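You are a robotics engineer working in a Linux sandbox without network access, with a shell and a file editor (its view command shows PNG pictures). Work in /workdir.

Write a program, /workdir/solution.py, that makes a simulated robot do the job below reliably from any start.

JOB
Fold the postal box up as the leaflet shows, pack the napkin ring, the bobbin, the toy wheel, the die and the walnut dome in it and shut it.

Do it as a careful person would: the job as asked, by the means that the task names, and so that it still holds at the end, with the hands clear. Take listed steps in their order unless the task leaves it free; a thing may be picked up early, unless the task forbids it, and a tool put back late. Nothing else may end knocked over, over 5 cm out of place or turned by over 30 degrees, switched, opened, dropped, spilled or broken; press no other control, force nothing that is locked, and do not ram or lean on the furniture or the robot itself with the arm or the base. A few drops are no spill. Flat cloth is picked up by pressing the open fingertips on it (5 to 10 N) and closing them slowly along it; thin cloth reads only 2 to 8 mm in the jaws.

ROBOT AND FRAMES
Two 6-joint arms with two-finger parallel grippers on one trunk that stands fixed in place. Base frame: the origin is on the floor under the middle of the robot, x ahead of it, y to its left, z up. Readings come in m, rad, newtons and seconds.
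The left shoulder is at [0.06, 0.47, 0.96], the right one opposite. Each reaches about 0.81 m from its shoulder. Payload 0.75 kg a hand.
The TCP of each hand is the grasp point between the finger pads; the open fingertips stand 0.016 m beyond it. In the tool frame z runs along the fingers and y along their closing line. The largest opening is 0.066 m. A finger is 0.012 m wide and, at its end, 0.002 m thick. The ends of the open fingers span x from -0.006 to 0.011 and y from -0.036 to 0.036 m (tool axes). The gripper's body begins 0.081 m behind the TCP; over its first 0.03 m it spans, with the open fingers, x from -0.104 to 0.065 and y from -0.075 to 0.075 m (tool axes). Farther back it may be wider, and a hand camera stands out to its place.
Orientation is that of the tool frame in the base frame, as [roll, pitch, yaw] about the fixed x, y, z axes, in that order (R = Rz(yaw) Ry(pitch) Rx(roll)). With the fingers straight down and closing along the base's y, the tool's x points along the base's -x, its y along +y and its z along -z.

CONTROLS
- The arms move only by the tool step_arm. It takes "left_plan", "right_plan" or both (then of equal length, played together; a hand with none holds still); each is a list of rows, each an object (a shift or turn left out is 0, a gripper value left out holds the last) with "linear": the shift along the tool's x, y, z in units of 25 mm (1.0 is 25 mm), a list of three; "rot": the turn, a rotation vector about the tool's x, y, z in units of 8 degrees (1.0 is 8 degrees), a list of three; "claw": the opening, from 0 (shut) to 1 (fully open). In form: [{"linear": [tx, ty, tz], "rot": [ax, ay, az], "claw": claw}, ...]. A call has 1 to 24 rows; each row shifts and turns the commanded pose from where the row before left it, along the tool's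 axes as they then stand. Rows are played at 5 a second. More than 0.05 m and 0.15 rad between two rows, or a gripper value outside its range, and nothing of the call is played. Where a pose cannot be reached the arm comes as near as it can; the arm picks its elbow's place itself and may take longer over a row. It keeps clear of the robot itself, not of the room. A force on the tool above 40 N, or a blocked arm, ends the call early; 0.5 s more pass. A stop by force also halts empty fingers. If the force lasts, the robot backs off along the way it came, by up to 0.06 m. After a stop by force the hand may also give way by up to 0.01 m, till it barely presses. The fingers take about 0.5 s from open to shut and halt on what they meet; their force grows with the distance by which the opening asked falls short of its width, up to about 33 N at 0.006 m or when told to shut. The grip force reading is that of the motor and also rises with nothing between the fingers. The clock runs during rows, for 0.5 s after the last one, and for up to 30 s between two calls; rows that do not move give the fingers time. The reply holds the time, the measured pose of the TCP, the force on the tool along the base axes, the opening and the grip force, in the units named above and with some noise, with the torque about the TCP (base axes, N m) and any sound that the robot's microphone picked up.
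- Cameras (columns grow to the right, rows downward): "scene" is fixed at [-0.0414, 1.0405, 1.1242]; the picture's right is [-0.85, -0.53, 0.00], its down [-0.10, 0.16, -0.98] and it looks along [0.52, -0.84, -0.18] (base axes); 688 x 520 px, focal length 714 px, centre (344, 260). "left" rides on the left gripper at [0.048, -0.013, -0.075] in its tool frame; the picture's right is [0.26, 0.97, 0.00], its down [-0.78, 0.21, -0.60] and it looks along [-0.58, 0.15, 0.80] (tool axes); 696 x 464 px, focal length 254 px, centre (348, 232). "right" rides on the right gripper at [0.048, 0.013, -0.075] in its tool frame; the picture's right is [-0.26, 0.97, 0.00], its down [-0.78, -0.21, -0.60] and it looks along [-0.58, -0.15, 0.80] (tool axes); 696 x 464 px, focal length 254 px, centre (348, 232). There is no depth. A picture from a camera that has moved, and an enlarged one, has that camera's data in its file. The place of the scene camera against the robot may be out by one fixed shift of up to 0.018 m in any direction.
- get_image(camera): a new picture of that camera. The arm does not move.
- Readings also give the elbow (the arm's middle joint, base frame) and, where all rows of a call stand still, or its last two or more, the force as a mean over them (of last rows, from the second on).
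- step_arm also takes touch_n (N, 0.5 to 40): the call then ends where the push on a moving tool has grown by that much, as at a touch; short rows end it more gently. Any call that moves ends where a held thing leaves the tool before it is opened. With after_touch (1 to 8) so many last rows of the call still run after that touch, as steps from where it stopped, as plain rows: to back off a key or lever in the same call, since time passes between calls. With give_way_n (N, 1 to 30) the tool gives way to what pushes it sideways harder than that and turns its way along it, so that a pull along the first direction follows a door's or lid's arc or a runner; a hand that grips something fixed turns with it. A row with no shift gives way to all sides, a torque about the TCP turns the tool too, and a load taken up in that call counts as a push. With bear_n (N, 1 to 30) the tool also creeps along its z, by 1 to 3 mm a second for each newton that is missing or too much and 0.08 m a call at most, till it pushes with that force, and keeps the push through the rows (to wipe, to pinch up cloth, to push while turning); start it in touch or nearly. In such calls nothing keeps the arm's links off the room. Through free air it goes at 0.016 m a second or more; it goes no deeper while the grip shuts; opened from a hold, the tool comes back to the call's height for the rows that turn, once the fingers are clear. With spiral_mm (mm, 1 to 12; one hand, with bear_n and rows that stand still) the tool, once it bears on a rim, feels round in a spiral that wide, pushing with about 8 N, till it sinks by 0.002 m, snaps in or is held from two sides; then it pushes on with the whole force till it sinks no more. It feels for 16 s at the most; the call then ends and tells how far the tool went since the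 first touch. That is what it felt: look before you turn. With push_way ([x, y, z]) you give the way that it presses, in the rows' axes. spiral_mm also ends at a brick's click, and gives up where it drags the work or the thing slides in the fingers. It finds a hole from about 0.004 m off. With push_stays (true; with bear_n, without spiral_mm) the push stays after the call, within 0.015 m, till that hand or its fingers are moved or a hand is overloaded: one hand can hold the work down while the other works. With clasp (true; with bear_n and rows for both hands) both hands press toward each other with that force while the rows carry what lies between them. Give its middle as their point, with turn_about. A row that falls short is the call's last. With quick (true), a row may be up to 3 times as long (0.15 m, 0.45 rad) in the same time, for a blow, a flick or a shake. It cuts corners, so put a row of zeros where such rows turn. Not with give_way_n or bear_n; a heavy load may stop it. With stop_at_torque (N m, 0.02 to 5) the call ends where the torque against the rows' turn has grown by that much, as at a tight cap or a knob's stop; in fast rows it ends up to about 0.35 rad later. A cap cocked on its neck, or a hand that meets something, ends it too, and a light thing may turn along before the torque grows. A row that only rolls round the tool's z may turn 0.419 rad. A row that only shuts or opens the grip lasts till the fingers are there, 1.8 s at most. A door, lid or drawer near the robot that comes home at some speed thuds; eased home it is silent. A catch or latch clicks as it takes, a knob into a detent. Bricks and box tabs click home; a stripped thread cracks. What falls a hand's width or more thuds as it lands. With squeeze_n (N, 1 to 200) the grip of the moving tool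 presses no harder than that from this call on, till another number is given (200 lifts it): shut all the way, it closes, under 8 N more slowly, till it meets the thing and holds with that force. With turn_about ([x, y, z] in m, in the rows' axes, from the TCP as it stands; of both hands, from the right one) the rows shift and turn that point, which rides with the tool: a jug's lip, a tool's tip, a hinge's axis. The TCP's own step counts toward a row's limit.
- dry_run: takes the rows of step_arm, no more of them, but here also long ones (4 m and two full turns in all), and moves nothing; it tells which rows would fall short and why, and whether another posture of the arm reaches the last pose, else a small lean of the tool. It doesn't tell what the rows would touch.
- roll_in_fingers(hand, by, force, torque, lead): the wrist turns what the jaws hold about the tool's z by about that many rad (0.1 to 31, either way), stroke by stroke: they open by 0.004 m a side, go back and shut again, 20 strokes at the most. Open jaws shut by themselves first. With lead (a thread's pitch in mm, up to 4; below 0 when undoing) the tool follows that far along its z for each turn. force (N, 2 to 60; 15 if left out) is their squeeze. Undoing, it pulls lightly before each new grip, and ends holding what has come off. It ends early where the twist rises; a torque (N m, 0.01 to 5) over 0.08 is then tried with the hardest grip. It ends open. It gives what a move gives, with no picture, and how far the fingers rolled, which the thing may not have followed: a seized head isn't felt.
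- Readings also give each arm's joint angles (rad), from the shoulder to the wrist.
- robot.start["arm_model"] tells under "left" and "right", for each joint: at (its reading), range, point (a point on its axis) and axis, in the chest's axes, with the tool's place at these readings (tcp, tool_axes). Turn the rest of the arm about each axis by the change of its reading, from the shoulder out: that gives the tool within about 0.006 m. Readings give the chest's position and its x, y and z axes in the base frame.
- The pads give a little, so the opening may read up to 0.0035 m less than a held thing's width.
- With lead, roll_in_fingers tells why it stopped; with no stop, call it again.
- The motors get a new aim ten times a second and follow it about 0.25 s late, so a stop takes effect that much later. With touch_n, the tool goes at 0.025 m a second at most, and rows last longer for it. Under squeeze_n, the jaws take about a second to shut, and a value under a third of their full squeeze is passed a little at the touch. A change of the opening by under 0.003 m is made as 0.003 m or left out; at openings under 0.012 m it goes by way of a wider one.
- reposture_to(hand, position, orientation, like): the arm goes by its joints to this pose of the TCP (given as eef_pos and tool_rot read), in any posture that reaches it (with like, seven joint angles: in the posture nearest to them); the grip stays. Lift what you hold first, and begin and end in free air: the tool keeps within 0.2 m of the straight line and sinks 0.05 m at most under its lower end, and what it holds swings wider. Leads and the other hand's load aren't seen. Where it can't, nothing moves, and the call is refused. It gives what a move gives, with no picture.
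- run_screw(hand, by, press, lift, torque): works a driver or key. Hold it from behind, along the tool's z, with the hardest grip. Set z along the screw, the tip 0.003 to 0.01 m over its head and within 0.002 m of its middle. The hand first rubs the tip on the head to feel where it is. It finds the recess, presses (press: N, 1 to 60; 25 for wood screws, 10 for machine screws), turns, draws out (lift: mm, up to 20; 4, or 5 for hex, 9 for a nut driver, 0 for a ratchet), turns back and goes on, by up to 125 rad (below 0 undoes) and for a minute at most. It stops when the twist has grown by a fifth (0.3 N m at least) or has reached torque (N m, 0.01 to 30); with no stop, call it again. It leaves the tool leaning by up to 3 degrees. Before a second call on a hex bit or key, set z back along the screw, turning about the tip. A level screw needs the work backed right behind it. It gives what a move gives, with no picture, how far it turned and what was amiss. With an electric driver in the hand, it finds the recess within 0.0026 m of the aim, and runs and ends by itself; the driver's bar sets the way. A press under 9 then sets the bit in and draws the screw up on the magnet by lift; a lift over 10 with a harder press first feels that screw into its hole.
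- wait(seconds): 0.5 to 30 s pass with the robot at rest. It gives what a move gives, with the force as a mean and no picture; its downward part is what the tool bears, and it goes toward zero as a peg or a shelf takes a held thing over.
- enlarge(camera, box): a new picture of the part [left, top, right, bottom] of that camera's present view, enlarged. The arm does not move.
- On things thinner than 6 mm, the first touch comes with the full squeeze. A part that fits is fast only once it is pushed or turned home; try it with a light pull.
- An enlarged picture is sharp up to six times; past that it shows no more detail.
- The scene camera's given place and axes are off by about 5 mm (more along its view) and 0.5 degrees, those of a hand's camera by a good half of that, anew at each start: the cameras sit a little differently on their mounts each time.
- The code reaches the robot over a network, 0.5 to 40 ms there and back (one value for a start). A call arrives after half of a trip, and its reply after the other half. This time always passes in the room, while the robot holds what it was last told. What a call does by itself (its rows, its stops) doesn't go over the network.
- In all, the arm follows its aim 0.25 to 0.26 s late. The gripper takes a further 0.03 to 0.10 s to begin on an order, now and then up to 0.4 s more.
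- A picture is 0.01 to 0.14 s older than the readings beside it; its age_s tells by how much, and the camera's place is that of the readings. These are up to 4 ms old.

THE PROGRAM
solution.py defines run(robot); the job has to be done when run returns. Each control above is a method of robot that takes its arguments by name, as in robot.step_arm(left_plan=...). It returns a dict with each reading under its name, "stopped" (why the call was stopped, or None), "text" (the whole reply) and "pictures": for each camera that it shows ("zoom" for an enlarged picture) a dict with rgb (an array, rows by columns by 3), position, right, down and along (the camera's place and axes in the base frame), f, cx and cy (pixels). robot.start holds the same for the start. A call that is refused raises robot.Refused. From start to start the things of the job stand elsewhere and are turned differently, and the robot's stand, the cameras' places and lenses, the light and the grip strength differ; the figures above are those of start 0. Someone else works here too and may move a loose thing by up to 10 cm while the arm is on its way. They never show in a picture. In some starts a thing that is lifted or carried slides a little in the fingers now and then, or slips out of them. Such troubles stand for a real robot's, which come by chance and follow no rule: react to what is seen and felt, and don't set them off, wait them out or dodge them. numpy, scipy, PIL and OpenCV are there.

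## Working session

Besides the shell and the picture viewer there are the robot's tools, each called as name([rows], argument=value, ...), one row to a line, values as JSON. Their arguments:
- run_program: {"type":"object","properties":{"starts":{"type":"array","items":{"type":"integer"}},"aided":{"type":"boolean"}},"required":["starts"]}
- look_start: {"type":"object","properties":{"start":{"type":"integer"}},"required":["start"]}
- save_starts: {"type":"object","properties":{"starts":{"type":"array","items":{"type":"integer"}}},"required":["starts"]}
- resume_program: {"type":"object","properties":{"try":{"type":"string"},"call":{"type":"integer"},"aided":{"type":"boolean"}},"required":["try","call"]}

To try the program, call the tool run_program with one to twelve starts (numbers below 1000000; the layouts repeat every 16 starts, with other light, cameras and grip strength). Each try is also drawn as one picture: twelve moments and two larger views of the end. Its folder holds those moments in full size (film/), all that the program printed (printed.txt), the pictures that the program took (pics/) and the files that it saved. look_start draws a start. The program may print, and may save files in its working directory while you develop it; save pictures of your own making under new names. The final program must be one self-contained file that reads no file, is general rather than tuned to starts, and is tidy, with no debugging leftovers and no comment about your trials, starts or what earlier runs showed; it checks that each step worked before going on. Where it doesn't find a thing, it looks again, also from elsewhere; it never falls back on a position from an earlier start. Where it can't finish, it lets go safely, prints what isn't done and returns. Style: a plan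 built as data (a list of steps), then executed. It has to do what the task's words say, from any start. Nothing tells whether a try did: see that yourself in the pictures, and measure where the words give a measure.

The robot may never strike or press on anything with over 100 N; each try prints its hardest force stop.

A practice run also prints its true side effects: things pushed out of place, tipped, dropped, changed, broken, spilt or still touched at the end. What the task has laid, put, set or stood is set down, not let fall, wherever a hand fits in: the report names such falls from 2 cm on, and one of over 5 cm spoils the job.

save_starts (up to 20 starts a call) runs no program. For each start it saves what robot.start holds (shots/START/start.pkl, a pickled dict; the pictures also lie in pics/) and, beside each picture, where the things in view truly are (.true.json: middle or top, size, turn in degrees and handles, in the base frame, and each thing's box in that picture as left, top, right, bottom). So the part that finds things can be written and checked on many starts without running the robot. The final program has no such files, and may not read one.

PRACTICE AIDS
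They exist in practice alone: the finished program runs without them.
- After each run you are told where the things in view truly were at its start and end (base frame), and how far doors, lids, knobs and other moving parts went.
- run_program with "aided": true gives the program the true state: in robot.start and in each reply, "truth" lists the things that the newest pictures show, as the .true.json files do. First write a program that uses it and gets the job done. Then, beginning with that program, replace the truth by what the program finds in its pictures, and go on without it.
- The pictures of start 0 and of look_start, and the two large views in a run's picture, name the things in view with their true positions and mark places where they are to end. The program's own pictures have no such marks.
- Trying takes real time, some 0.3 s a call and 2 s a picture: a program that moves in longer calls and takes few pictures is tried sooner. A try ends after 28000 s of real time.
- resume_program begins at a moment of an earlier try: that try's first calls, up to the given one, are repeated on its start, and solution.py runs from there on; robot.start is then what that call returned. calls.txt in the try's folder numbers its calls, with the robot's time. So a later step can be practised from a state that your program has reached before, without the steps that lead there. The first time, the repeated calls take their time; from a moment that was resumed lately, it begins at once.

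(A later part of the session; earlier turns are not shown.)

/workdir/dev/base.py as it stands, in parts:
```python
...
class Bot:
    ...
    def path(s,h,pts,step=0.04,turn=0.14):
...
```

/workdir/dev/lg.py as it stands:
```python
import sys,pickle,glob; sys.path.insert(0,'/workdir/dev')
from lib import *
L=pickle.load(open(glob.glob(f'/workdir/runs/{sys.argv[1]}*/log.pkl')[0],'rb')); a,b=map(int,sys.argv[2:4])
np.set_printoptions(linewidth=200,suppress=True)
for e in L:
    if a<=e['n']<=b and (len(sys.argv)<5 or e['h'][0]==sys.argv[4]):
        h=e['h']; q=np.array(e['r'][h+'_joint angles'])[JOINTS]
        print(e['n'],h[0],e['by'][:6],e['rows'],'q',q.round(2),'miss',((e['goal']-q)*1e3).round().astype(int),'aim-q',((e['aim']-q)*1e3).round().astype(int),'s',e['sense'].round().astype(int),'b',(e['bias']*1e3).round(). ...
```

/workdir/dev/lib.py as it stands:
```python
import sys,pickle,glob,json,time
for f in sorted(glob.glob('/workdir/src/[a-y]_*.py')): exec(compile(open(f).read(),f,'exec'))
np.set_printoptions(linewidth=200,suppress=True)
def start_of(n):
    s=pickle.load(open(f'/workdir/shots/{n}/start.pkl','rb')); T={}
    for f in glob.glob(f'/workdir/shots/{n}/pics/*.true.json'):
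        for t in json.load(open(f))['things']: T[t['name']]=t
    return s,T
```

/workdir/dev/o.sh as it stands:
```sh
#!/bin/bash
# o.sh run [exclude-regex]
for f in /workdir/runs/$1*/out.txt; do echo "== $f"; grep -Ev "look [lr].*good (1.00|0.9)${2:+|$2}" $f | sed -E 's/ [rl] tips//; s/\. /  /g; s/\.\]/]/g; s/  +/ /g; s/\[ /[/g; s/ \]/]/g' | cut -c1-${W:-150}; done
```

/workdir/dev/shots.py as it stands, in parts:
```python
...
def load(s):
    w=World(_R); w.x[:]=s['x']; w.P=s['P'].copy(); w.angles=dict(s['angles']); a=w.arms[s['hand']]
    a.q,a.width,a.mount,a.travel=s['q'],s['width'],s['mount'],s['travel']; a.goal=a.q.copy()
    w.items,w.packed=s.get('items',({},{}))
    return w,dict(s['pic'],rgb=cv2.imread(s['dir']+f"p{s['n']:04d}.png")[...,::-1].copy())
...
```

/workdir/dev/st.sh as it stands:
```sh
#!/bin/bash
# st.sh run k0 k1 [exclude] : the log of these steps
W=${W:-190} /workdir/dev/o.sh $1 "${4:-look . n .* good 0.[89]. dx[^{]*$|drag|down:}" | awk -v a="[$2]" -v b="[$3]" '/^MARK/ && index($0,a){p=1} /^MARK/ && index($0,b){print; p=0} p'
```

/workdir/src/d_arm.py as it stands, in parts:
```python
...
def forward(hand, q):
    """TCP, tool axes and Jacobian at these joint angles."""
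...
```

```bash
cd /workdir && sed -n 168,182p runs/104_start15/out.txt | cut -c1-220; python dev/lg.py 104_start15 326 340 | cut -c1-200; sed -n 428,456p runs/104_start15/out.txt | cut -c1-220; grep -h "left bobbin" runs/10[34]*/out.txt | cut -c1-160
```

```text
 315 ear 171: r tips [ 59.8 -75.8 21.4] [ 59.8 -83.4 20.7] lag [-1.6 -1.4 0.1] F [ 8. -0. -1.] w 7.6/7.7 sq 1
   T 320 {left front ear: 89, left side: 85, box: (0.346, -0.078, 48.0, 0)}
  doubt 6.4  320 look r n 110 good 1.00 dx [-0.3 -5.  -0.1] err [0.7 0.5] -0.3 {'left side': (86, 85), 'left front ear': (90, 89)}
MARK 320 660s 740s  [8] turn the right back ear in
  route from [0.187 0.302] 48 -> [0.274 0.313] 46 left cost 0.00 score 1.09 {'grip': [1, 0]} 
  326 spot bobbin 0.94 moved [1.5 0.8] err [0.3 0.3] {'toy': 13.0, 'wal': 10.6, 'bob': 2.2, 'nap': 25.0, 'die': 15.1}
 329 took bobbin: l tips [222. -33.1 17.5] [250.6 -18.2 17.4] lag [-0.7 0.3 -0. ] F [-0. 1. 2.] w 32.3/0.0 sq 16
 335 left bobbin: l tips [396.6 -37.6 74.1] [426.6 -10.1 74. ] lag [ 0.4 -4.3 6.1] F [ 2. -9. -2.] w 40.7/40.5 sq 0
  route from [0.187 0.302] 48 -> [0.274 0.313] 46 left cost 0.00 score 1.09 {'grip': [1, 0]} 
   T 340 {bobbin: (0.623, 0.206, 0.757, 90)}
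  340 look r n 67 good 1.00 dx [0.4 0.4 0.2] err [0.7 0.1] -0.3 
 346 drag: r tips [35.4 -6.4 0.2] [-20.1 -6. 0.3] lag [ 0.7 -0.5 1.3] F [-11. 1. 13.] w 55.5/56.0 sq 0
 347 drag: r tips [ 78.7 -14.9 -0.1] [ 23.2 -13.4 -0. ] lag [0.9 0.8 1.6] F [-10. 1. 11.] w 55.5/56.0 sq 0
   T 350 {right front ear: 89, left front ear: 88, box: (0.409, -0.032, 46.0, 0)}
  doubt 0.9  350 look r n 192 good 1.00 dx [10.1  0.9 -0.2] err [0.8 1.1] 0.2 
327 l move 7 q [ 0.78  0.81  1.25 -0.31  0.73 -2.46] miss [-1 -2 -2  8 -1 -4] aim-q [ -2 -12  -7   4  -5   0] s [-1  1 -1 -1 -1  0] b [ 1 -4  6] F [-4  4  2]
328 l move 7 q [ 0.78  0.86  1.25 -0.32  0.67 -2.43] miss [ 2  1  0  0  4 -4] aim-q [ 0 -9  4 -1 -1  1] s [-1  1  1 -1 -1  1] b [ 0 -3  3] F [ 1 -1  1]
329 l carry 2 q [ 0.78  0.86  1.25 -0.32  0.67 -2.43] miss [ 2 -1 -2  2  8 -4] aim-q [  0 -12   3   0   3   2] s [-1  1  1 -1 -1  1] b [ 0 -2  3] F [-2  0  3]
330 l move 2 q [ 0.78  0.85  1.24 -0.3   0.7  -2.45] miss [  2 -13   5  -5   0   2] aim-q [  0 -62   5  -1   5  -1] s [-1 -1  1  1  1 -1] b [ 0 -2  2] F [ 1 -1 -2]
331 l move 15 q [ 0.48  1.02  0.88 -0.25  0.87 -2.56] miss [  0 -17  29  -3 -17   4] aim-q [ -2 -26  19  -5 -20   7] s [-1  1 -1 -1 -1  1] b [ 0 -1  2] F [-7  3  2]
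332 l move 2 q [ 0.48  1.01  0.91 -0.26  0.83 -2.55] miss [-2 -8  6  4 17 -3] aim-q [ -4 -21   6   1   7  -1] s [-1  1 -1 -1 -1  1] b [ 0 -5  9] F [ 2 -3  7]
333 l move 6 q [ 0.48  1.01  0.91 -0.26  0.83 -2.54] miss [-2 15  6  2 -3  4] aim-q [-4  0  8  0 -6  5] s [-1  1  0 -1 -1  1] b [ 0 -6 10] F [-4  1  9]
334 l set_do 2 q [ 0.48  1.01  0.91 -0.26  0.84 -2.54] miss [-2 15  7  1 -8  4] aim-q [ -4   0   9  -1 -11   5] s [-1  1  0 -1 -1  1] b [ 0 -6 10] F [-4  2  0]
335 l move 8 q [ 0.49  0.89  0.99 -0.24  0.9  -2.56] miss [  2   2 -23  -5  13  -2] aim-q [  4 -51 -13  -3  17   0] s [ 1 -1  1  1  1  1] b [ 0 -5  9] F [ 8 -4 -2]
336 l swing 20 q [ 0.26  0.15  1.4  -0.13  1.27 -1.37] miss [-1 -7  0 -1  3  0] aim-q [ -3 -44   4   1   6   2] s [-1 -1  1  1  1  1] b [ 0 -1  2] F [ 6 -2  2]
337 l swing 19 q [-0.   -0.45  1.89  0.    1.69 -0.02] miss [  5 -17  -2  -2   1   2] aim-q [3 1 0 0 4 5] s [-1  1  1  1  1  1] b [0 0 1] F [0 0 1]
338 l swing 3 q [ 0.   -0.43  1.89  0.    1.69 -0.01] miss [  2 -14  -6  -4   1  -1] aim-q [ 0  3 -4 -2  4  2] s [-1  1  1  1  1  1] b [0 0 1] F [-1  0  1]
339 r swing 19 q [ 0.94  0.53  1.65 -0.02  0.98  1.69] miss [ 4 -1  0 -4 -2 11] aim-q [  6  -4 -11  -1  -5  14] s [ 1  1 -1  1 -1  1] b [0 0 0] F [-3 -5  1]
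  812 spot napkin ring 0.83 moved [-1.5  0.7] err [ 1.2 -0.6] {'toy': 17.0, 'wal': 15.8, 'bob': 15.8, 'nap': 10.4, 'die': 16.3}
 815 took napkin ring: l tips [320.8 21.6 9.3] [280.2 27.1 9.1] lag [-0.6 3.3 -1.4] F [-1. 3. 2.] w 41.0/0.0 sq 16
   T 819 {back wall: 28, napkin ring: (0.428, -0.083, 0.818, 1), bobbin: (0.625, 0.202, 0.757, 90)}
  819 look l n 31 good 0.90 dx [ 0.   0.2 -0.1] err [-2.1  1.8] 0.4 
 823 left napkin ring: l tips [-13.1 -41.2 70.1] [-52.9 -10.6 70.1] lag [ 1.1 -0.1 2.8] F [-2. -7. -2.] w 50.2/50.0 sq 0
MARK 823 1698s 1812s  [24] pack the bobbin
  route from [0.271 0.326] 52 -> here left cost 0.00 score 1.18 {} 
   T 826 {napkin ring: (0.426, -0.085, 0.757, 0)}
  826 spot bobbin 0.69 moved [-24.7  -3.8] err [3.5 0.7] {'toy': 17.3, 'wal': 16.7, 'bob': 11.7, 'die': 15.6}
Trying to pack the bobbin: the bobbin has moved.
  doubt 0.9  831 look l n 129 good 1.00 dx [-0.5  1.3 -0. ] err [-0.7  1.4] 0.5 
  835 look r n 204 good 0.96 dx [-0.6  0.3  0.2] err [-0.2  1.5] 0.5 
  items toy 4.8 0.91 [2.2 0. ] wal 6.2 0.76 [ 2.7 -1. ] die 8.7 0.75 [2.2 1.5] bob 14.5 0.51 [-2.3  3. ]
  840 look l n 86 good 1.00 dx [ 0.4  0.3 -0.3] err [-0.1  1.2] 0.5 
  items die 3.0 0.91 [0.6 1.8] toy 4.8 0.91 [2.1 0.3] wal 6.2 0.76 [ 2.6 -0.7] bob 14.5 0.51 [-2.4  3.3]
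  846 look r n 145 good 0.99 dx [-0.2  0.2  0.1] err [0.  1.3] 0.5 
  items die 3.0 0.91 [0.5 1.7] toy 4.8 0.91 [2.  0.2] wal 6.2 0.76 [ 2.5 -0.8] bob 13.7 0.55 [2.  0.7]
  852 look l n 59 good 1.00 dx [ 0.4 -0.1 -0.3] err [-0.1  1.1] 0.5 
  items die 3.0 0.91 [0.6 1.9] toy 4.8 0.91 [2.1 0.4] wal 6.2 0.76 [ 2.6 -0.6] bob 10.7 0.69 [3.1 0.9]
  route from [0.272 0.328] 52 -> here left cost 0.00 score 1.18 {} 
  854 spot bobbin 0.72 moved [-3.  -0.7] err [0.1 0.2] {'toy': 18.0, 'wal': 18.0, 'bob': 9.7, 'die': 15.0}
 857 took bobbin: l tips [322.2 -5.2 13.5] [307.1 -24.7 13.5] lag [-0.6 -1.2 3.9] F [-0. 0. 1.] w 24.7/0.0 sq 15
   T 861 {bobbin: (0.422, -0.036, 0.817, 90)}
  861 look l n 85 good 0.88 dx [ 0.4 -0.5  0.2] err [-0.3  1.1] 0.5 
 865 left bobbin: l tips [14.2 4.5 76.9] [-18.9 8.9 77. ] lag [ 0.1 -0.6 2.4] F [-2. -7. -2.] w 33.4/33.7 sq 0
MARK 865 1809s 1882s  [25] pack the toy wheel
  route from [0.272 0.328] 52 -> here left cost 0.00 score 0.21 {} 
   T 870 {bobbin: (0.421, -0.039, 0.76, 90)}
  870 spot toy wheel 0.93 moved [0.7 1.5] err [2.  2.9] {'toy': 2.2, 'wal': 7.4, 'die': 7.1}
 56 left bobbin: r tips [ 373.3 -211.8 77.9] [ 354.4 -247.5 78.1] lag [-0. 0.4 2.1] F [ 8. -2. -2.] w 40.4/40.4 sq 0
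 830 left bobbin: r tips [18.8 9.4 81.5] [-22.7 12. 81.3] lag [-0.4 -0.7 -0.5] F [-2. -1. -2.] w 41.6/41.6 sq 0
 293 left bobbin: l tips [208.5 1. 77.2] [248.1 -11.2 77.3] lag [-0.3 0.1 1.3] F [ 0. -7. -2.] w 41.4/41.4 sq 0
 307 left bobbin: r tips [ 104.3 -127.1 77.1] [ 113.6 -167.8 77.1] lag [-0.3 0.2 -0. ] F [ 5. -1. -3.] w 41.8/41.8 sq 0
 808 left bobbin: r tips [-10.3 19.3 77.3] [ -4.7 -20.1 77.1] lag [1.4 0. 3.3] F [ 7. -0. -3.] w 39.8/39.8 sq 0
 51 left bobbin: l tips [488. 22.8 75.6] [460.2 -5.3 75.5] lag [-0.8 0.9 2.7] F [ 1. -7. -3.] w 39.6/39.6 sq 0
 839 left bobbin: l tips [-21.4 12.6 81.7] [19.6 5. 81.8] lag [-0.5 -0.5 2.6] F [-2. -5. -2.] w 41.7/41.7 sq 0
 54 left bobbin: r tips [ 230.8 -150.2 75.6] [ 189.5 -153.8 76. ] lag [2.4 1.5 4. ] F [ 2. -0. -2.] w 41.4/41.7 sq 0
 36 left bobbin: r tips [ 257. -128.4 77.5] [ 224.7 -154.2 77.5] lag [1.3 0.4 2.8] F [ 5. -0. -2.] w 41.4/41.3 sq 0
 770 left bobbin: r tips [-15.7 16.6 77.4] [ -2.6 -20.3 77.4] lag [ 0.4 -0.1 2.9] F [ 7. -1. -2.] w 39.2/39.2 sq 0
 47 left bobbin: r tips [ 375.9 -138. 74.7] [ 362.8 -177.7 74.7] lag [0.7 0.3 4.5] F [ 8. 0. -1.] w 41.8/41.8 sq 0
 838 left bobbin: r tips [14.7 10.6 81.1] [-26.8 7.2 81.5] lag [2. 1.1 1.6] F [-1. -0. -2.] w 41.6/41.6 sq 0
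 463 left bobbin: l tips [ 499. -113.9 72.7] [511.2 -76.2 73. ] lag [-0.9 -0.9 4.1] F [-1. -0. -2.] w 39.6/39.6 sq 0
 335 left bobbin: l tips [396.6 -37.6 74.1] [426.6 -10.1 74. ] lag [ 0.4 -4.3 6.1] F [ 2. -9. -2.] w 40.7/40.5 sq 0
 865 left bobbin: l tips [14.2 4.5 76.9] [-18.9 8.9 77. ] lag [ 0.1 -0.6 2.4] F [-2. -7. -2.] w 33.4/33.7 sq 0
 283 left bobbin: l tips [ 332.3 -110. 76.2] [ 297.9 -133.3 76. ] lag [-0.8 -0.7 3.7] F [-1. -8. -2.] w 41.6/41.6 sq 0
 831 left bobbin: l tips [-21.5 11. 82.7] [19.5 3.8 82.7] lag [-0.6 0.8 1.9] F [-2. -6. -3.] w 41.6/41.6 sq 0
 270 left bobbin: l tips [225.1 -7.3 77.7] [265.5 -16.5 77.7] lag [ 0.5 -0.3 1.6] F [ 2. -7. -1.] w 41.4/41.7 sq 0
 341 left bobbin: l tips [239.9 -16.4 74. ] [212. -45.5 74.1] lag [-0.4 -0. 3.1] F [ 2. -9. -2.] w 40.3/40.2 sq 0
 820 left bobbin: l tips [-20.9 8.5 77.8] [18.5 2.2 77.8] lag [-0.8 0.7 1.8] F [-3. -7. -2.] w 39.9/39.8 sq 0
 251 left bobbin: l tips [216.6 -42.8 80.7] [254.9 -58.1 80.9] lag [-1.6 1.5 -1.9] F [ 1. -6. -1.] w 41.3/41.3 sq 0
 265 left bobbin: r tips [ 171.4 -221. 75.2] [ 146.4 -254.3 75.3] lag [-3.6 -2.6 2.3] F [ 7. -1. -2.] w 41.6/41.7 sq 0
 857 left bobbin: r tips [-14.6 17.7 80.4] [-10.2 -21.3 80.2] lag [1. 0.9 2.3] F [ 5. -0. -3.] w 39.3/39.4 sq 0
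 269 left bobbin: r tips [ 116. -125.6 79.4] [ 129.9 -164.6 79.4] lag [ 0.1 -0.3 0.9] F [ 4. -1. -3.] w 41.4/41.5 sq 0
 801 left bobbin: r tips [-10.7 22.1 80.3] [ -3.9 -19. 80.3] lag [ 1.1 -2. 3.3] F [ 7. 0. -2.] w 41.7/41.8 sq 0
```

```bash
cd /workdir && dev/st.sh 104_start8 14 15 | cut -c1-190 | head -40; dev/st.sh 104_start8 27 28 | cut -c1-220; for s in 13 4; do grep -B3 -A3 "not where it had" runs/104_start$s/out.txt | cut -c1-220; done
```

```text
MARK 508 995s 954s [14] lock the front wall
 route from [0.218 0.289] 52 -> here left cost 0.31 score 0.81 {'tilt': -45} (1, -27)
 T 511 {front wall: 23}
 517 pin: [-19.6 -0.9 0.9] [-21.5 0.3 0.4] lag [0.6 0.3 1.9] F [-2 -1 26] w 2.3/4.0 sq 0
 521 wedged: [118.7 22.6 4.1] [72.3 22.3 50.7] lag [-0.8 -0.5 0.9] F [1 2 1] w 65.7/66.0 sq 0
 522 sweep 40: [103.1 23.5 17.6] [56.6 23.8 64.4] lag [5.9 -1.6 2.6] F [1 -4 -8] w 66.0/66.0 sq 0
 523 sweep 68: [97.4 24.9 24.5] [50.5 24.9 71] lag [1.3 -2.7 3.7] F [3 -6 -8] w 66.0/66.0 sq 1
 524 sweep 83: [91.5 25.4 26.7] [44.9 25 73.5] lag [0 -3 3.2] F [5 -1 -6] w 66.0/66.0 sq 0
 525 sweep 87: [88.2 24.8 28.3] [41.4 24.4 74.8] lag [1.6 -2.5 1.8] F [4 -1 -5] w 66.0/66.0 sq 1
 525 upright: [88.2 24.8 28.3] [41.4 24.4 74.8] lag [1.6 -2.5 1.8] F [4 -1 -5] w 66.0/66.0 sq 1
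 526 roll 72: [87.2 22 34.4] [53.7 22.5 66.2] lag [1.9 -0.2 -4.1] F [4 5 3] w 46.2/46.4 sq 1
 527 roll 78: [88.2 20.9 30.8] [52.3 21.1 60.4] lag [1.5 0.9 -0.9] F [3 2 -3] w 46.5/45.3 sq 2
 528 roll 91: [93.3 21.1 30.9] [56 20.8 53.4] lag [-3.6 1 -1] F [2 1 -2] w 43.6/42.4 sq 0
 529 roll 104: [94.9 20.2 30.7] [57.1 19.9 46.2] lag [-5 1.9 -0.9] F [0 2 -2] w 40.9/39.2 sq 1
 531 roll 116: [91 19.5 34.1] [53.2 19 43.3] lag [-0.4 2.6 -4.3] F [-0 2 4] w 38.9/35.9 sq 16
 532 roll 128: [89.8 21 32.8] [51.1 19.4 36.8] lag [2.4 1.7 -3.4] F [1 4 8] w 38.9/32.3 sq 33
 533 roll 140: [92.7 18.8 36.4] [51.5 17.8 33.8] lag [2.6 3.4 -6.3] F [-0 3 12] w 41.3/28.6 sq 33
 534 roll 152: [92.8 17.1 36.6] [52 16.7 33.9] lag [4.5 4.7 -11.6] F [-4 0 22] w 40.9/24.3 sq 33
 535 roll 168: [92.9 16.6 36.6] [52.1 16.5 33.8] lag [7.9 5 -16.8] F [-4 3 27] w 40.9/17.1 sq 33
Trying to lock the front wall: the inner wall does not go over.
 T 545 {inner wall: 88, wall top: 8, front wall: 48, left front ear: 89, right side: 86, left side: 87, box: (0.343, -0.068, 52.0, 0)}
 items wal 2.3 0.91 [2.2 3.5] toy 2.7 0.91 [0.7 2.5] bob 3.0 0.91 [1.7 1] nap 9.3 0.68 [1.7 2]
 items die 2.2 0.92 [2.1 2.5] wal 2.3 0.91 [2.6 3.5] toy 2.7 0.91 [1.1 2.5] bob 3.0 0.91 [2.1 1] nap 6.3 0.86 [1.6 1]
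 route from [0.199 0.288] 52 -> here left cost 0.46 score 0.52 {'tilt': -45} (1, -27)
 563 look: no fit
 569 pin: [-18.7 -1.1 1.3] [-21.5 0.6 0.6] lag [0.1 0.2 1.5] F [-3 -1 33] w 3.3/4.0 sq 0
 573 wedged: [109.9 22.6 21.2] [63 22.8 67.6] lag [-2.3 -0.7 -0.3] F [2 4 2] w 66.0/66.0 sq 1
 574 sweep 40: [103.5 22.1 25.2] [57.1 23.1 72.1] lag [5.4 -0.6 -5] F [1 -1 -5] w 66.0/66.0 sq 0
 575 sweep 68: [95.3 22.6 28.6] [48.8 22.8 75.4] lag [3.2 -0.7 -0.5] F [3 -0 -5] w 66.0/66.0 sq 1
 576 sweep 83: [92.4 22.4 28.7] [45.7 22.2 75.4] lag [-0.8 -0.3 1.2] F [6 4 -3] w 66.0/66.0 sq 0
 577 sweep 87: [92.3 22.2 28.8] [45.6 21.8 75.4] lag [-2.6 -0.1 1.4] F [9 6 -3] w 66.0/66.0 sq 0
 577 upright: [92.3 22.2 28.8] [45.6 21.8 75.4] lag [-2.6 -0.1 1.4] F [9 6 -3] w 66.0/66.0 sq 0
 578 roll 72: [91.5 20.4 33.2] [57.8 21 64.9] lag [-2.3 1.2 -2.9] F [6 4 5] w 46.2/46.4 sq 1
 579 roll 78: [91.4 21 28.9] [55.5 21.1 58.4] lag [-1.6 0.9 0.9] F [6 1 -0] w 46.5/45.3 sq 2
 580 roll 91: [92.1 21.9 29.3] [54.4 21.6 51.8] lag [-2.2 0.2 0.5] F [3 0 -2] w 43.9/42.4 sq 1
 581 roll 104: [92.8 22.7 28.6] [57 22.4 43] lag [-3.9 -0.6 1.7] F [2 2 -3] w 38.6/39.2 sq 1
 583 roll 116: [87.6 24.5 28.6] [53.3 24.2 36.9] lag [1.3 -2.2 1.6] F [1 4 6] w 35.3/35.9 sq 1
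 584 roll 128: [85.4 23.7 29.5] [52.2 23.6 32.3] lag [4.2 -1.6 0.5] F [1 6 7] w 33.3/32.3 sq 3
 585 roll 140: [87.8 23.5 26.4] [60.8 23.5 24] lag [0.7 -1.5 3.5] F [1 3 3] w 27.1/28.6 sq 0
 586 roll 152: [87.4 22.8 22.1] [63.4 22.9 19.9] lag [1.8 -0.8 2.6] F [-1 0 3] w 24.1/24.3 sq 1
MARK 887 1799s 1837s [27] pack the walnut dome
 route from [0.293 0.288] 68 -> here left cost 0.00 score 1.16 {} 
 T 892 {die: (0.447, 0.011, 0.758, 0)}
 892 spot walnut dome 0.88 moved [0.8 1.5] err [1.8 2.4] {'wal': 3.9}
 895 took walnut dome: [-20.3 -182.5 3.9] [-20.3 -182.5 3.9] lag [-2.4 -0.3 1.9] F [-2 1 1] w 0.0/0.0 sq 26
Trying to pack the walnut dome: the walnut dome is not in the fingers.
 T 900 {walnut dome: (0.496, -0.166, 0.754, 0)}
 items wal 3.7 0.88 [-1.3 -2.7]
 route from [0.295 0.287] 69 -> here left cost 0.15 score 0.72 {} 
 908 spot walnut dome 0.86 moved [0.7 1.5] err [-0.6 -1.2] {'wal': 3.9}
 911 took walnut dome: [-117.7 -119.8 5] [-123.5 -158 5.1] lag [0.6 -0.9 0.6] F [0 -0 1] w 38.6/0.0 sq 16
 T 915 {walnut dome: (0.39, 0.038, 0.815, 1)}
 919 left walnut dome: [40.2 12.6 71.1] [11.8 51.1 71.1] lag [2.3 -0.6 1.3] F [9 -3 -1] w 47.9/47.6 sq 0
MARK 919 1874s 1884s [28] shut the lid
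  items toy 2.5 0.92 [1.5 3.1] wal 2.6 0.91 [2.  2.6] bob 2.7 0.93 [-0.5  3.6] die 3.8 0.91 [0.  1.6]
  309 look r n 144 good 0.97 dx [-0.6 -0.4  0.3] err [5.6 1.7] 0.1 
  items bob 2.3 0.93 [0.4 3.3] wal 2.5 0.91 [1.9 2.3] toy 2.5 0.92 [1.4 2.8] die 3.5 0.90 [1.4 2.3] nap 9.2 0.70 [-1.6  1.3]
Trying to turn the left back ear in: the napkin ring was not where it had been seen.
  doubt 3.7  311 look r n 244 good 1.00 dx [ 0.7 -0.3  0.1] err [5.  1.4] 0.0 {'left side': (88, 88), 'left back ear': (-23, -22)}
  doubt 3.0  313 look r n 274 good 0.97 dx [-0.1 -0.4  0.1] err [4.8 1.6] 0.0 {'left side': (88, 88), 'left back ear': (-23, -22)}
  315 look r n 243 good 0.98 dx [-0.9  0.  -0.3] err [5.3 2.1] 0.1 
  items bob 1.6 0.94 [ 1.1 -0.6] toy 1.8 0.93 [-0.4 -0.6] die 3.1 0.92 [ 0.6 -1.1] wal 3.7 0.86 [ 2.6 -1.6] nap 18.2 0.63 [-0.4 -0.6]
  45 look r n 207 good 0.97 dx [-0.   0.1 -0.1] err [2.6 1.6] -0.3 
  items bob 1.6 0.94 [ 1.4 -0.6] toy 1.8 0.93 [-0.1 -0.6] wal 1.8 0.94 [ 1.4 -0.1] die 3.1 0.92 [ 0.9 -1.1] nap 7.2 0.79 [ 0.9 -0.6]
Trying to fold the right side to 24 degrees: the bobbin was not where it had been seen.
  doubt 4.2  47 look r n 81 good 1.00 dx [-1.5  0.1 -0.2] err [4.  2.3] -0.2 {'right side': (0, 0)}
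  49 look r n 145 good 0.99 dx [ 1.6 -0.   0.4] err [2.2 2.1] -0.4 
  items bob 1.6 0.95 [ 1.8 -1.1] wal 2.1 0.92 [ 3.3 -2.1] toy 2.1 0.92 [ 0.3 -1.1] die 3.3 0.91 [-0.2 -1.1] nap 10.5 0.72 [ 0.3 -2.6]
--
  317 spot bobbin -0.22 moved [12.  -4.5] err [-22.  -39.6] {'bob': 39.5, 'wal': 39.8, 'toy': 40.0, 'die': 38.5, 'nap': 39.9}
  323 look r n 255 good 0.96 dx [-0.3 -0.4 -0.2] err [ 2.6 -0.2] -0.1 
  items wal 2.2 0.93 [1.9 0.2] toy 2.5 0.92 [-0.6  0.7] die 3.4 0.91 [-0.1 -0.3] bob 3.7 0.87 [-0.6 -0.8] nap 7.9 0.76 [-1.6 -0.3]
Trying to turn the left back ear in: the bobbin was not where it had been seen.
  doubt 3.1  325 look r n 166 good 0.97 dx [ 0.8  0.4 -0.3] err [ 2.4 -1. ] -0.1 {'left side': (87, 87), 'left back ear': (-11, -12)}
  327 look r n 308 good 0.95 dx [-0.3 -0.2 -0.2] err [ 2.5 -0.7] -0.1 
  items wal 2.5 0.91 [0.5 0.7] bob 3.0 0.90 [-0.   0.2] toy 3.4 0.88 [ 0.5 -0.3] die 3.7 0.91 [-0.   0.2] nap 7.3 0.78 [-1.5  1.7]
```

```bash
cd /workdir && cat > /tmp/sd.py <<'E'
import sys; sys.path.insert(0,'/workdir/dev')
from lib import *
import glob
out=[]
for f in sorted(glob.glob('/workdir/runs/10[34]_*/log.pkl')):
    try: L=pickle.load(open(f,'rb'))
    except Exception: continue
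    for j,e in enumerate(L):
        if e['by']=='set_down' and L[j-1]['by']=='move':
            h=e['h']; z=lambda e:(forward(h,np.array(e['r'][h+'_joint angles'])[JOINTS])[0]-forward(h,e['goal'])[0])/MM
            out.append((round(z(L[j-1])[2],1),round(z(L[j-2])[2],1),round(z(e)[2],1),round(L[j-1]['r'][h+'_force'][2]),round(e['goal'][1],2),round(np.linalg.norm((z(L[j+1])-z(e))[:2]),1)))
out.sort(); print(len(out)); print([tuple(map(float,o)) for o in out[::6]]); print([tuple(map(float,o)) for o in out[-10:]])
E
python /tmp/sd.py; dev/st.sh 104_start13 17 18 | cut -c1-170| head -14;  dev/st.sh 104_start9 17 18 | cut -c1-170 | grep -v "pry" | head -32; dev/st.sh 104_start2 17 18 | cut -c1-170 | grep -B14 -A3 "48 N" | head -24
```

```text
98
[(-1.9, -0.1, -4.2, 3.0, 0.76, 3.6), (-0.8, -0.5, -0.8, 3.0, 0.88, 1.2), (-0.4, -1.6, 1.1, 2.0, 1.03, 2.4), (-0.3, -0.5, -1.3, 3.0, 1.05, 1.1), (0.0, -3.1, -2.5, 6.0, 0.88, 1.0), (0.3, -0.7, 0.3, 5.0, 1.05, 0.9), (0.4, 3.2, 1.0, 3.0, 0.95, 0.3), (0.7, 1.0, 0.3, 1.0, 1.07, 2.2), (0.9, -3.3, -0.2, 1.0, 0.77, 0.9), (1.0, -1.7, 0.0, 3.0, 1.03, 3.9), (1.1, 0.2, 2.0, 2.0, 1.07, 2.4), (1.3, -1.3, 0.2, 4.0, 0.94, 1.2), (1.5, -1.1, -2.4, 5.0, 0.81, 1.2), (1.6, 2.9, 1.8, 1.0, 0.86, 0.8), (2.1, 0.4, -0.9, 4.0, 0.85, 2.2), (2.6, -2.0, 0.2, 2.0, 1.06, 2.1), (5.0, -1.6, 4.0, 2.0, 1.09, 2.1)]
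[(2.2, 1.7, 1.1, 3.0, 0.86, 2.0), (2.3, -0.9, 1.7, 3.0, 0.85, 3.6), (2.6, -2.0, 0.2, 2.0, 1.06, 2.1), (2.8, 1.5, 1.2, 1.0, 1.11, 4.9), (3.3, -0.4, 3.6, 1.0, 0.93, 2.7), (3.3, 0.3, 3.3, 2.0, 1.06, 2.8), (4.0, -0.2, 1.3, 2.0, 1.03, 1.7), (4.6, -1.5, 2.7, 1.0, 1.07, 3.2), (5.0, -1.6, 4.0, 2.0, 1.09, 2.1), (11.6, -1.3, 11.6, 9.0, 1.03, 7.0)]
MARK 607 1212s 1514s [17] fold the left lid wing to 50 degrees
 route from [0.327 0.337] 51 -> here right cost 0.14 score 1.16 {'most': 39} (-1, 0)
 613 touch: [-211.7 -51.5 0.7] [-211.8 -115.7 -2.1] lag [0.7 0.5 0.6] F [-5 1 8] w 64.3/66.0 sq 0
 STOP 617 stopped in row 1 (right hand): the force on the tool passed its limit at 40 N (the readings are from after the stop); th
Trying to fold the left lid wing to 50 degrees: a move of the right arm was stopped in row 1 (right hand): the force on the tool passed its limit at 40 N (the readings ar
 T 623 {left lid wing: 1}
 items toy 2.9 0.93 [2.5 2.2] wal 3.5 0.88 [2.5 1.7] die 3.7 0.93 [1 2.7] bob 8.5 0.71 [1 4.2]
 items toy 2.9 0.93 [2.8 2] wal 3.5 0.88 [2.8 1.5] die 3.7 0.93 [1.3 2.5] bob 5.0 0.85 [-0.2 3] nap 5.6 0.84 [-2.2 1.5]
 route from [0.328 0.337] 51 -> here right cost 0.21 score 1.09 {'most': 39} (-1, 10)
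 638 touch: [-211.7 -50.6 1.5] [-212.3 -116.2 -1.5] lag [1 0.4 1.2] F [-4 2 7] w 65.7/66.0 sq 0
 643 pry 3 57.5: [-212.3 -55 0.9] [-212 -112.3 3.5] lag [0.3 -1 2.2] F [1 -9 24] w 57.4/48.5 sq 15
 644 pry 15 55.7: [-213.1 -55.4 1.6] [-212.6 -100.2 13] lag [0.9 -5.2 3] F [5 -9 20] w 46.3/48.5 sq 0
 T 649 {right lid wing: 92, right back ear: 88, left lid wing: 9, box: (0.459, -0.003, 50.0, 0)}
 route from [0.326 0.33] 50 -> here right cost 0.21 score 1.09 {'most': 39} (-1, 10)
MARK 589 1129s 1419s [17] fold the left lid wing to 50 degrees
 route from [0.359 0.317] 52 -> here right cost 0.14 score 1.16 {'most': 39} (-1, 0)
 595 touch: [-212 -50.1 0.7] [-211.7 -115.9 -2.3] lag [0.9 -0 1.4] F [-2 -0 9] w 65.8/66.0 sq 1
 T 605 {right lid wing: 92, left lid wing: 8}
 route from [0.358 0.316] 51 -> here right cost 0.14 score 1.16 {'most': 39} (-1, 0)
 611 touch: [-211.5 -49.6 0.5] [-211.5 -115.3 -2.5] lag [0.5 -0.6 1] F [-1 1 7] w 65.8/66.0 sq 0
 620 roll 36 96 37.0: [-213.3 -57.3 1.9] [-213.3 -87.8 24.7] lag [1.6 7 0.7] F [-2 -6 22] w 38.1/37.0 sq 7
 621 roll 39 116 26.5: [-213.1 -57.9 2.1] [-213.4 -82 22.2] lag [1.5 8.9 -0.7] F [-3 -10 25] w 31.4/26.5 sq 10
 622 roll 39 135 18.0: [-212.1 -52.1 2] [-212.2 -75.8 21.7] lag [0.6 6.2 -3.1] F [-6 -11 27] w 30.8/18.0 sq 14
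 T 627 {left lid wing: 35, box: (0.45, 0.057, 50.0, 0)}
 route from [0.358 0.284] 50 -> here right cost 0.18 score 1.12 {'most': 39} (-1, 0)
 636 touch: [-211 -44.7 0.3] [-210.6 -110.1 -2.5] lag [-0.1 -0.7 0.7] F [-1 -1 14] w 65.5/66.0 sq 0
 642 roll 16 73 47.9: [-210.9 -44.7 0.9] [-211.2 -91.5 14.5] lag [0.2 0.3 0.8] F [1 0 20] w 48.7/47.9 sq 1
 643 roll 33 100 38.8: [-211 -45.3 1.5] [-211.4 -76.8 21.9] lag [0.2 0 1.3] F [-1 -1 21] w 37.5/38.8 sq 0
 644 roll 39 127 25.1: [-211.2 -46.5 1.4] [-211.3 -64.7 16.3] lag [0.4 0.9 1.7] F [-1 -1 20] w 23.5/25.1 sq 0
 645 roll 35 153 15.2: [-212.4 -49.3 1.5] [-212.4 -60.1 9.1] lag [1.4 3.6 1.6] F [3 -2 21] w 13.2/15.2 sq 0
 STOP 646 stopped in row 11 (right hand): the force on the tool passed its limit at 44 N (the readings are from after the stop); t
Trying to fold the left lid wing to 50 degrees: a move of the right arm was stopped in row 11 (right hand): the force on the tool passed its limit at 44 N (the readings a
 STOP 647 stopped in row 2 (right hand): the held thing left the tool; the commanded pose is now the measured one
 T 653 {left lid wing: 86, box: (0.448, 0.064, 47.0, 0)}
 items wal 1.4 0.95 [1.4 0.4] toy 3.3 0.88 [-0.1 -0.6] bob 3.6 0.90 [-1.6 -1.1] die 3.8 0.85 [1.4 -0.6]
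 items wal 1.4 0.95 [1.4 0.4] toy 3.3 0.88 [-0.1 -0.6] bob 3.6 0.90 [-1.6 -1.1] die 3.8 0.85 [1.4 -0.6] nap 8.4 0.78 [-1.1 1.9]
MARK 660 1270s 1523s [18] fold the left lid wing to 88 degrees
 664 pry 15 56.2: [-211.9 -54 1.5] [-211.9 -107.8 15.4] lag [0.6 -0.8 1] F [4 -11 30] w 55.6/49.5 sq 16
 665 pry 24 53.0: [-212.3 -52.8 1.7] [-212.7 -101.8 22.9] lag [1.2 -1.5 1] F [4 -7 29] w 53.3/46.4 sq 9
 666 pry 33 49.8: [-212.1 -52.8 2] [-212.4 -94.9 28.7] lag [1 -1.6 1] F [0 -7 29] w 49.9/43.3 sq 6
 667 pry 39 46.9: [-212.4 -53 2.1] [-212.7 -89.8 31.3] lag [1.3 -1.3 1.1] F [0 -5 27] w 47.0/40.2 sq 4
 T 672 {left lid wing: 33}
 doubt 3.6 672 look r n 278 good 0.86 dx [1.3 -3.2 0.1] err [7.2 -5.7] -0.7 {'left lid wing': (33, 33)}
 route from [0.359 0.287] 58 -> here right cost 0.22 score 1.08 {'most': 39} (-1, 0)
 679 touch: [-213 -45 1.5] [-213.4 -110.2 -1.5] lag [2.1 -0.9 -0.5] F [-8 3 13] w 65.3/66.0 sq 0
 684 pry 1 55.7: [-212.4 -48.5 0.9] [-212.5 -95.8 1.6] lag [-0.8 -4.1 0.4] F [7 -8 27] w 47.3/46.5 sq 3
 685 roll 21 84 40.3: [-212.2 -48.4 1.5] [-212.6 -85.7 15.7] lag [-0.8 -0.5 0.5] F [8 -2 18] w 40.0/40.3 sq 0
 686 roll 39 112 30.7: [-213.2 -48.4 1.8] [-213.4 -71.6 20.6] lag [-0.1 -0.7 1] F [4 -2 20] w 29.9/30.7 sq 0
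 687 roll 39 139 18.2: [-213.5 -48.5 1.9] [-213.4 -61.5 12.5] lag [0.2 -0.9 1.1] F [4 -2 21] w 16.7/18.2 sq 0
 688 roll 38 159 10.4: [-213.9 -50.3 1.4] [-213.8 -58.4 7.9] lag [0.5 1.4 1.2] F [1 -1 31] w 10.4/10.4 sq 0
 STOP 689 stopped in row 1 (right hand): the held thing left the tool; the commanded pose is now the measured one
 STOP 691 stopped in row 9 (right hand): the force on the tool passed its limit at 48 N (the readings are from after the stop); th
Trying to fold the left lid wing to 50 degrees: a move of the right arm was stopped in row 9 (right hand): the force on the tool passed its limit at 48 N (the readings ar
 STOP 692 stopped in row 2 (right hand): the held thing left the tool; the commanded pose is now the measured one
 T 698 {left lid wing: 89, box: (0.442, 0.056, 58.0, 0)}
 doubt 2.9 700 look r n 372 good 0.89 dx [0.2 0 0.1] err [8.4 -5.4] -0.8 {'left lid wing': (92, 89)}
```

```bash
cd /workdir && wc -l src/*.py && ls dev && free -m
```

```text
    91 src/a_math.py
    95 src/b_card.py
   238 src/c_vision.py
   302 src/d_arm.py
   157 src/e_space.py
   316 src/f_world.py
   158 src/g_survey.py
   161 src/h_things.py
   264 src/i_fold.py
   656 src/j_two.py
   196 src/k_items.py
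   330 src/l_plan.py
    82 src/m_run.py
  3046 total
__pycache__
at.py
base.py
build.py
cal1.pkl
cal1.py
cal2.py
cal3.py
card.py
dry.py
dryall.sh
ed.py
env1.py
exp.py
fake.py
fing1.py
fl.py
gap.py
geo1.py
geo2.py
geo3.py
id.py
id2.py
id3.py
jl.py
jl2.py
lagfit.py
lagkf.py
lg.py
lib.py
mont.py
mount.py
o.sh
ov.sh
plot.py
prim.py
prim2.py
prim3.py
prim4.py
prim5.py
prim6.py
prim7.py
prim8.py
recal.py
reg.py
reg2.py
rig.py
s.sh
sc2.py
selfcol.py
shots.py
show.sh
sol_whole.py
st.sh
stand.py
true_poses.npy
views.py
vis.py
               total        used        free      shared  buff/cache   available
Mem:            3984         350        3333          13         535        3634
Swap:              0           0           0
```

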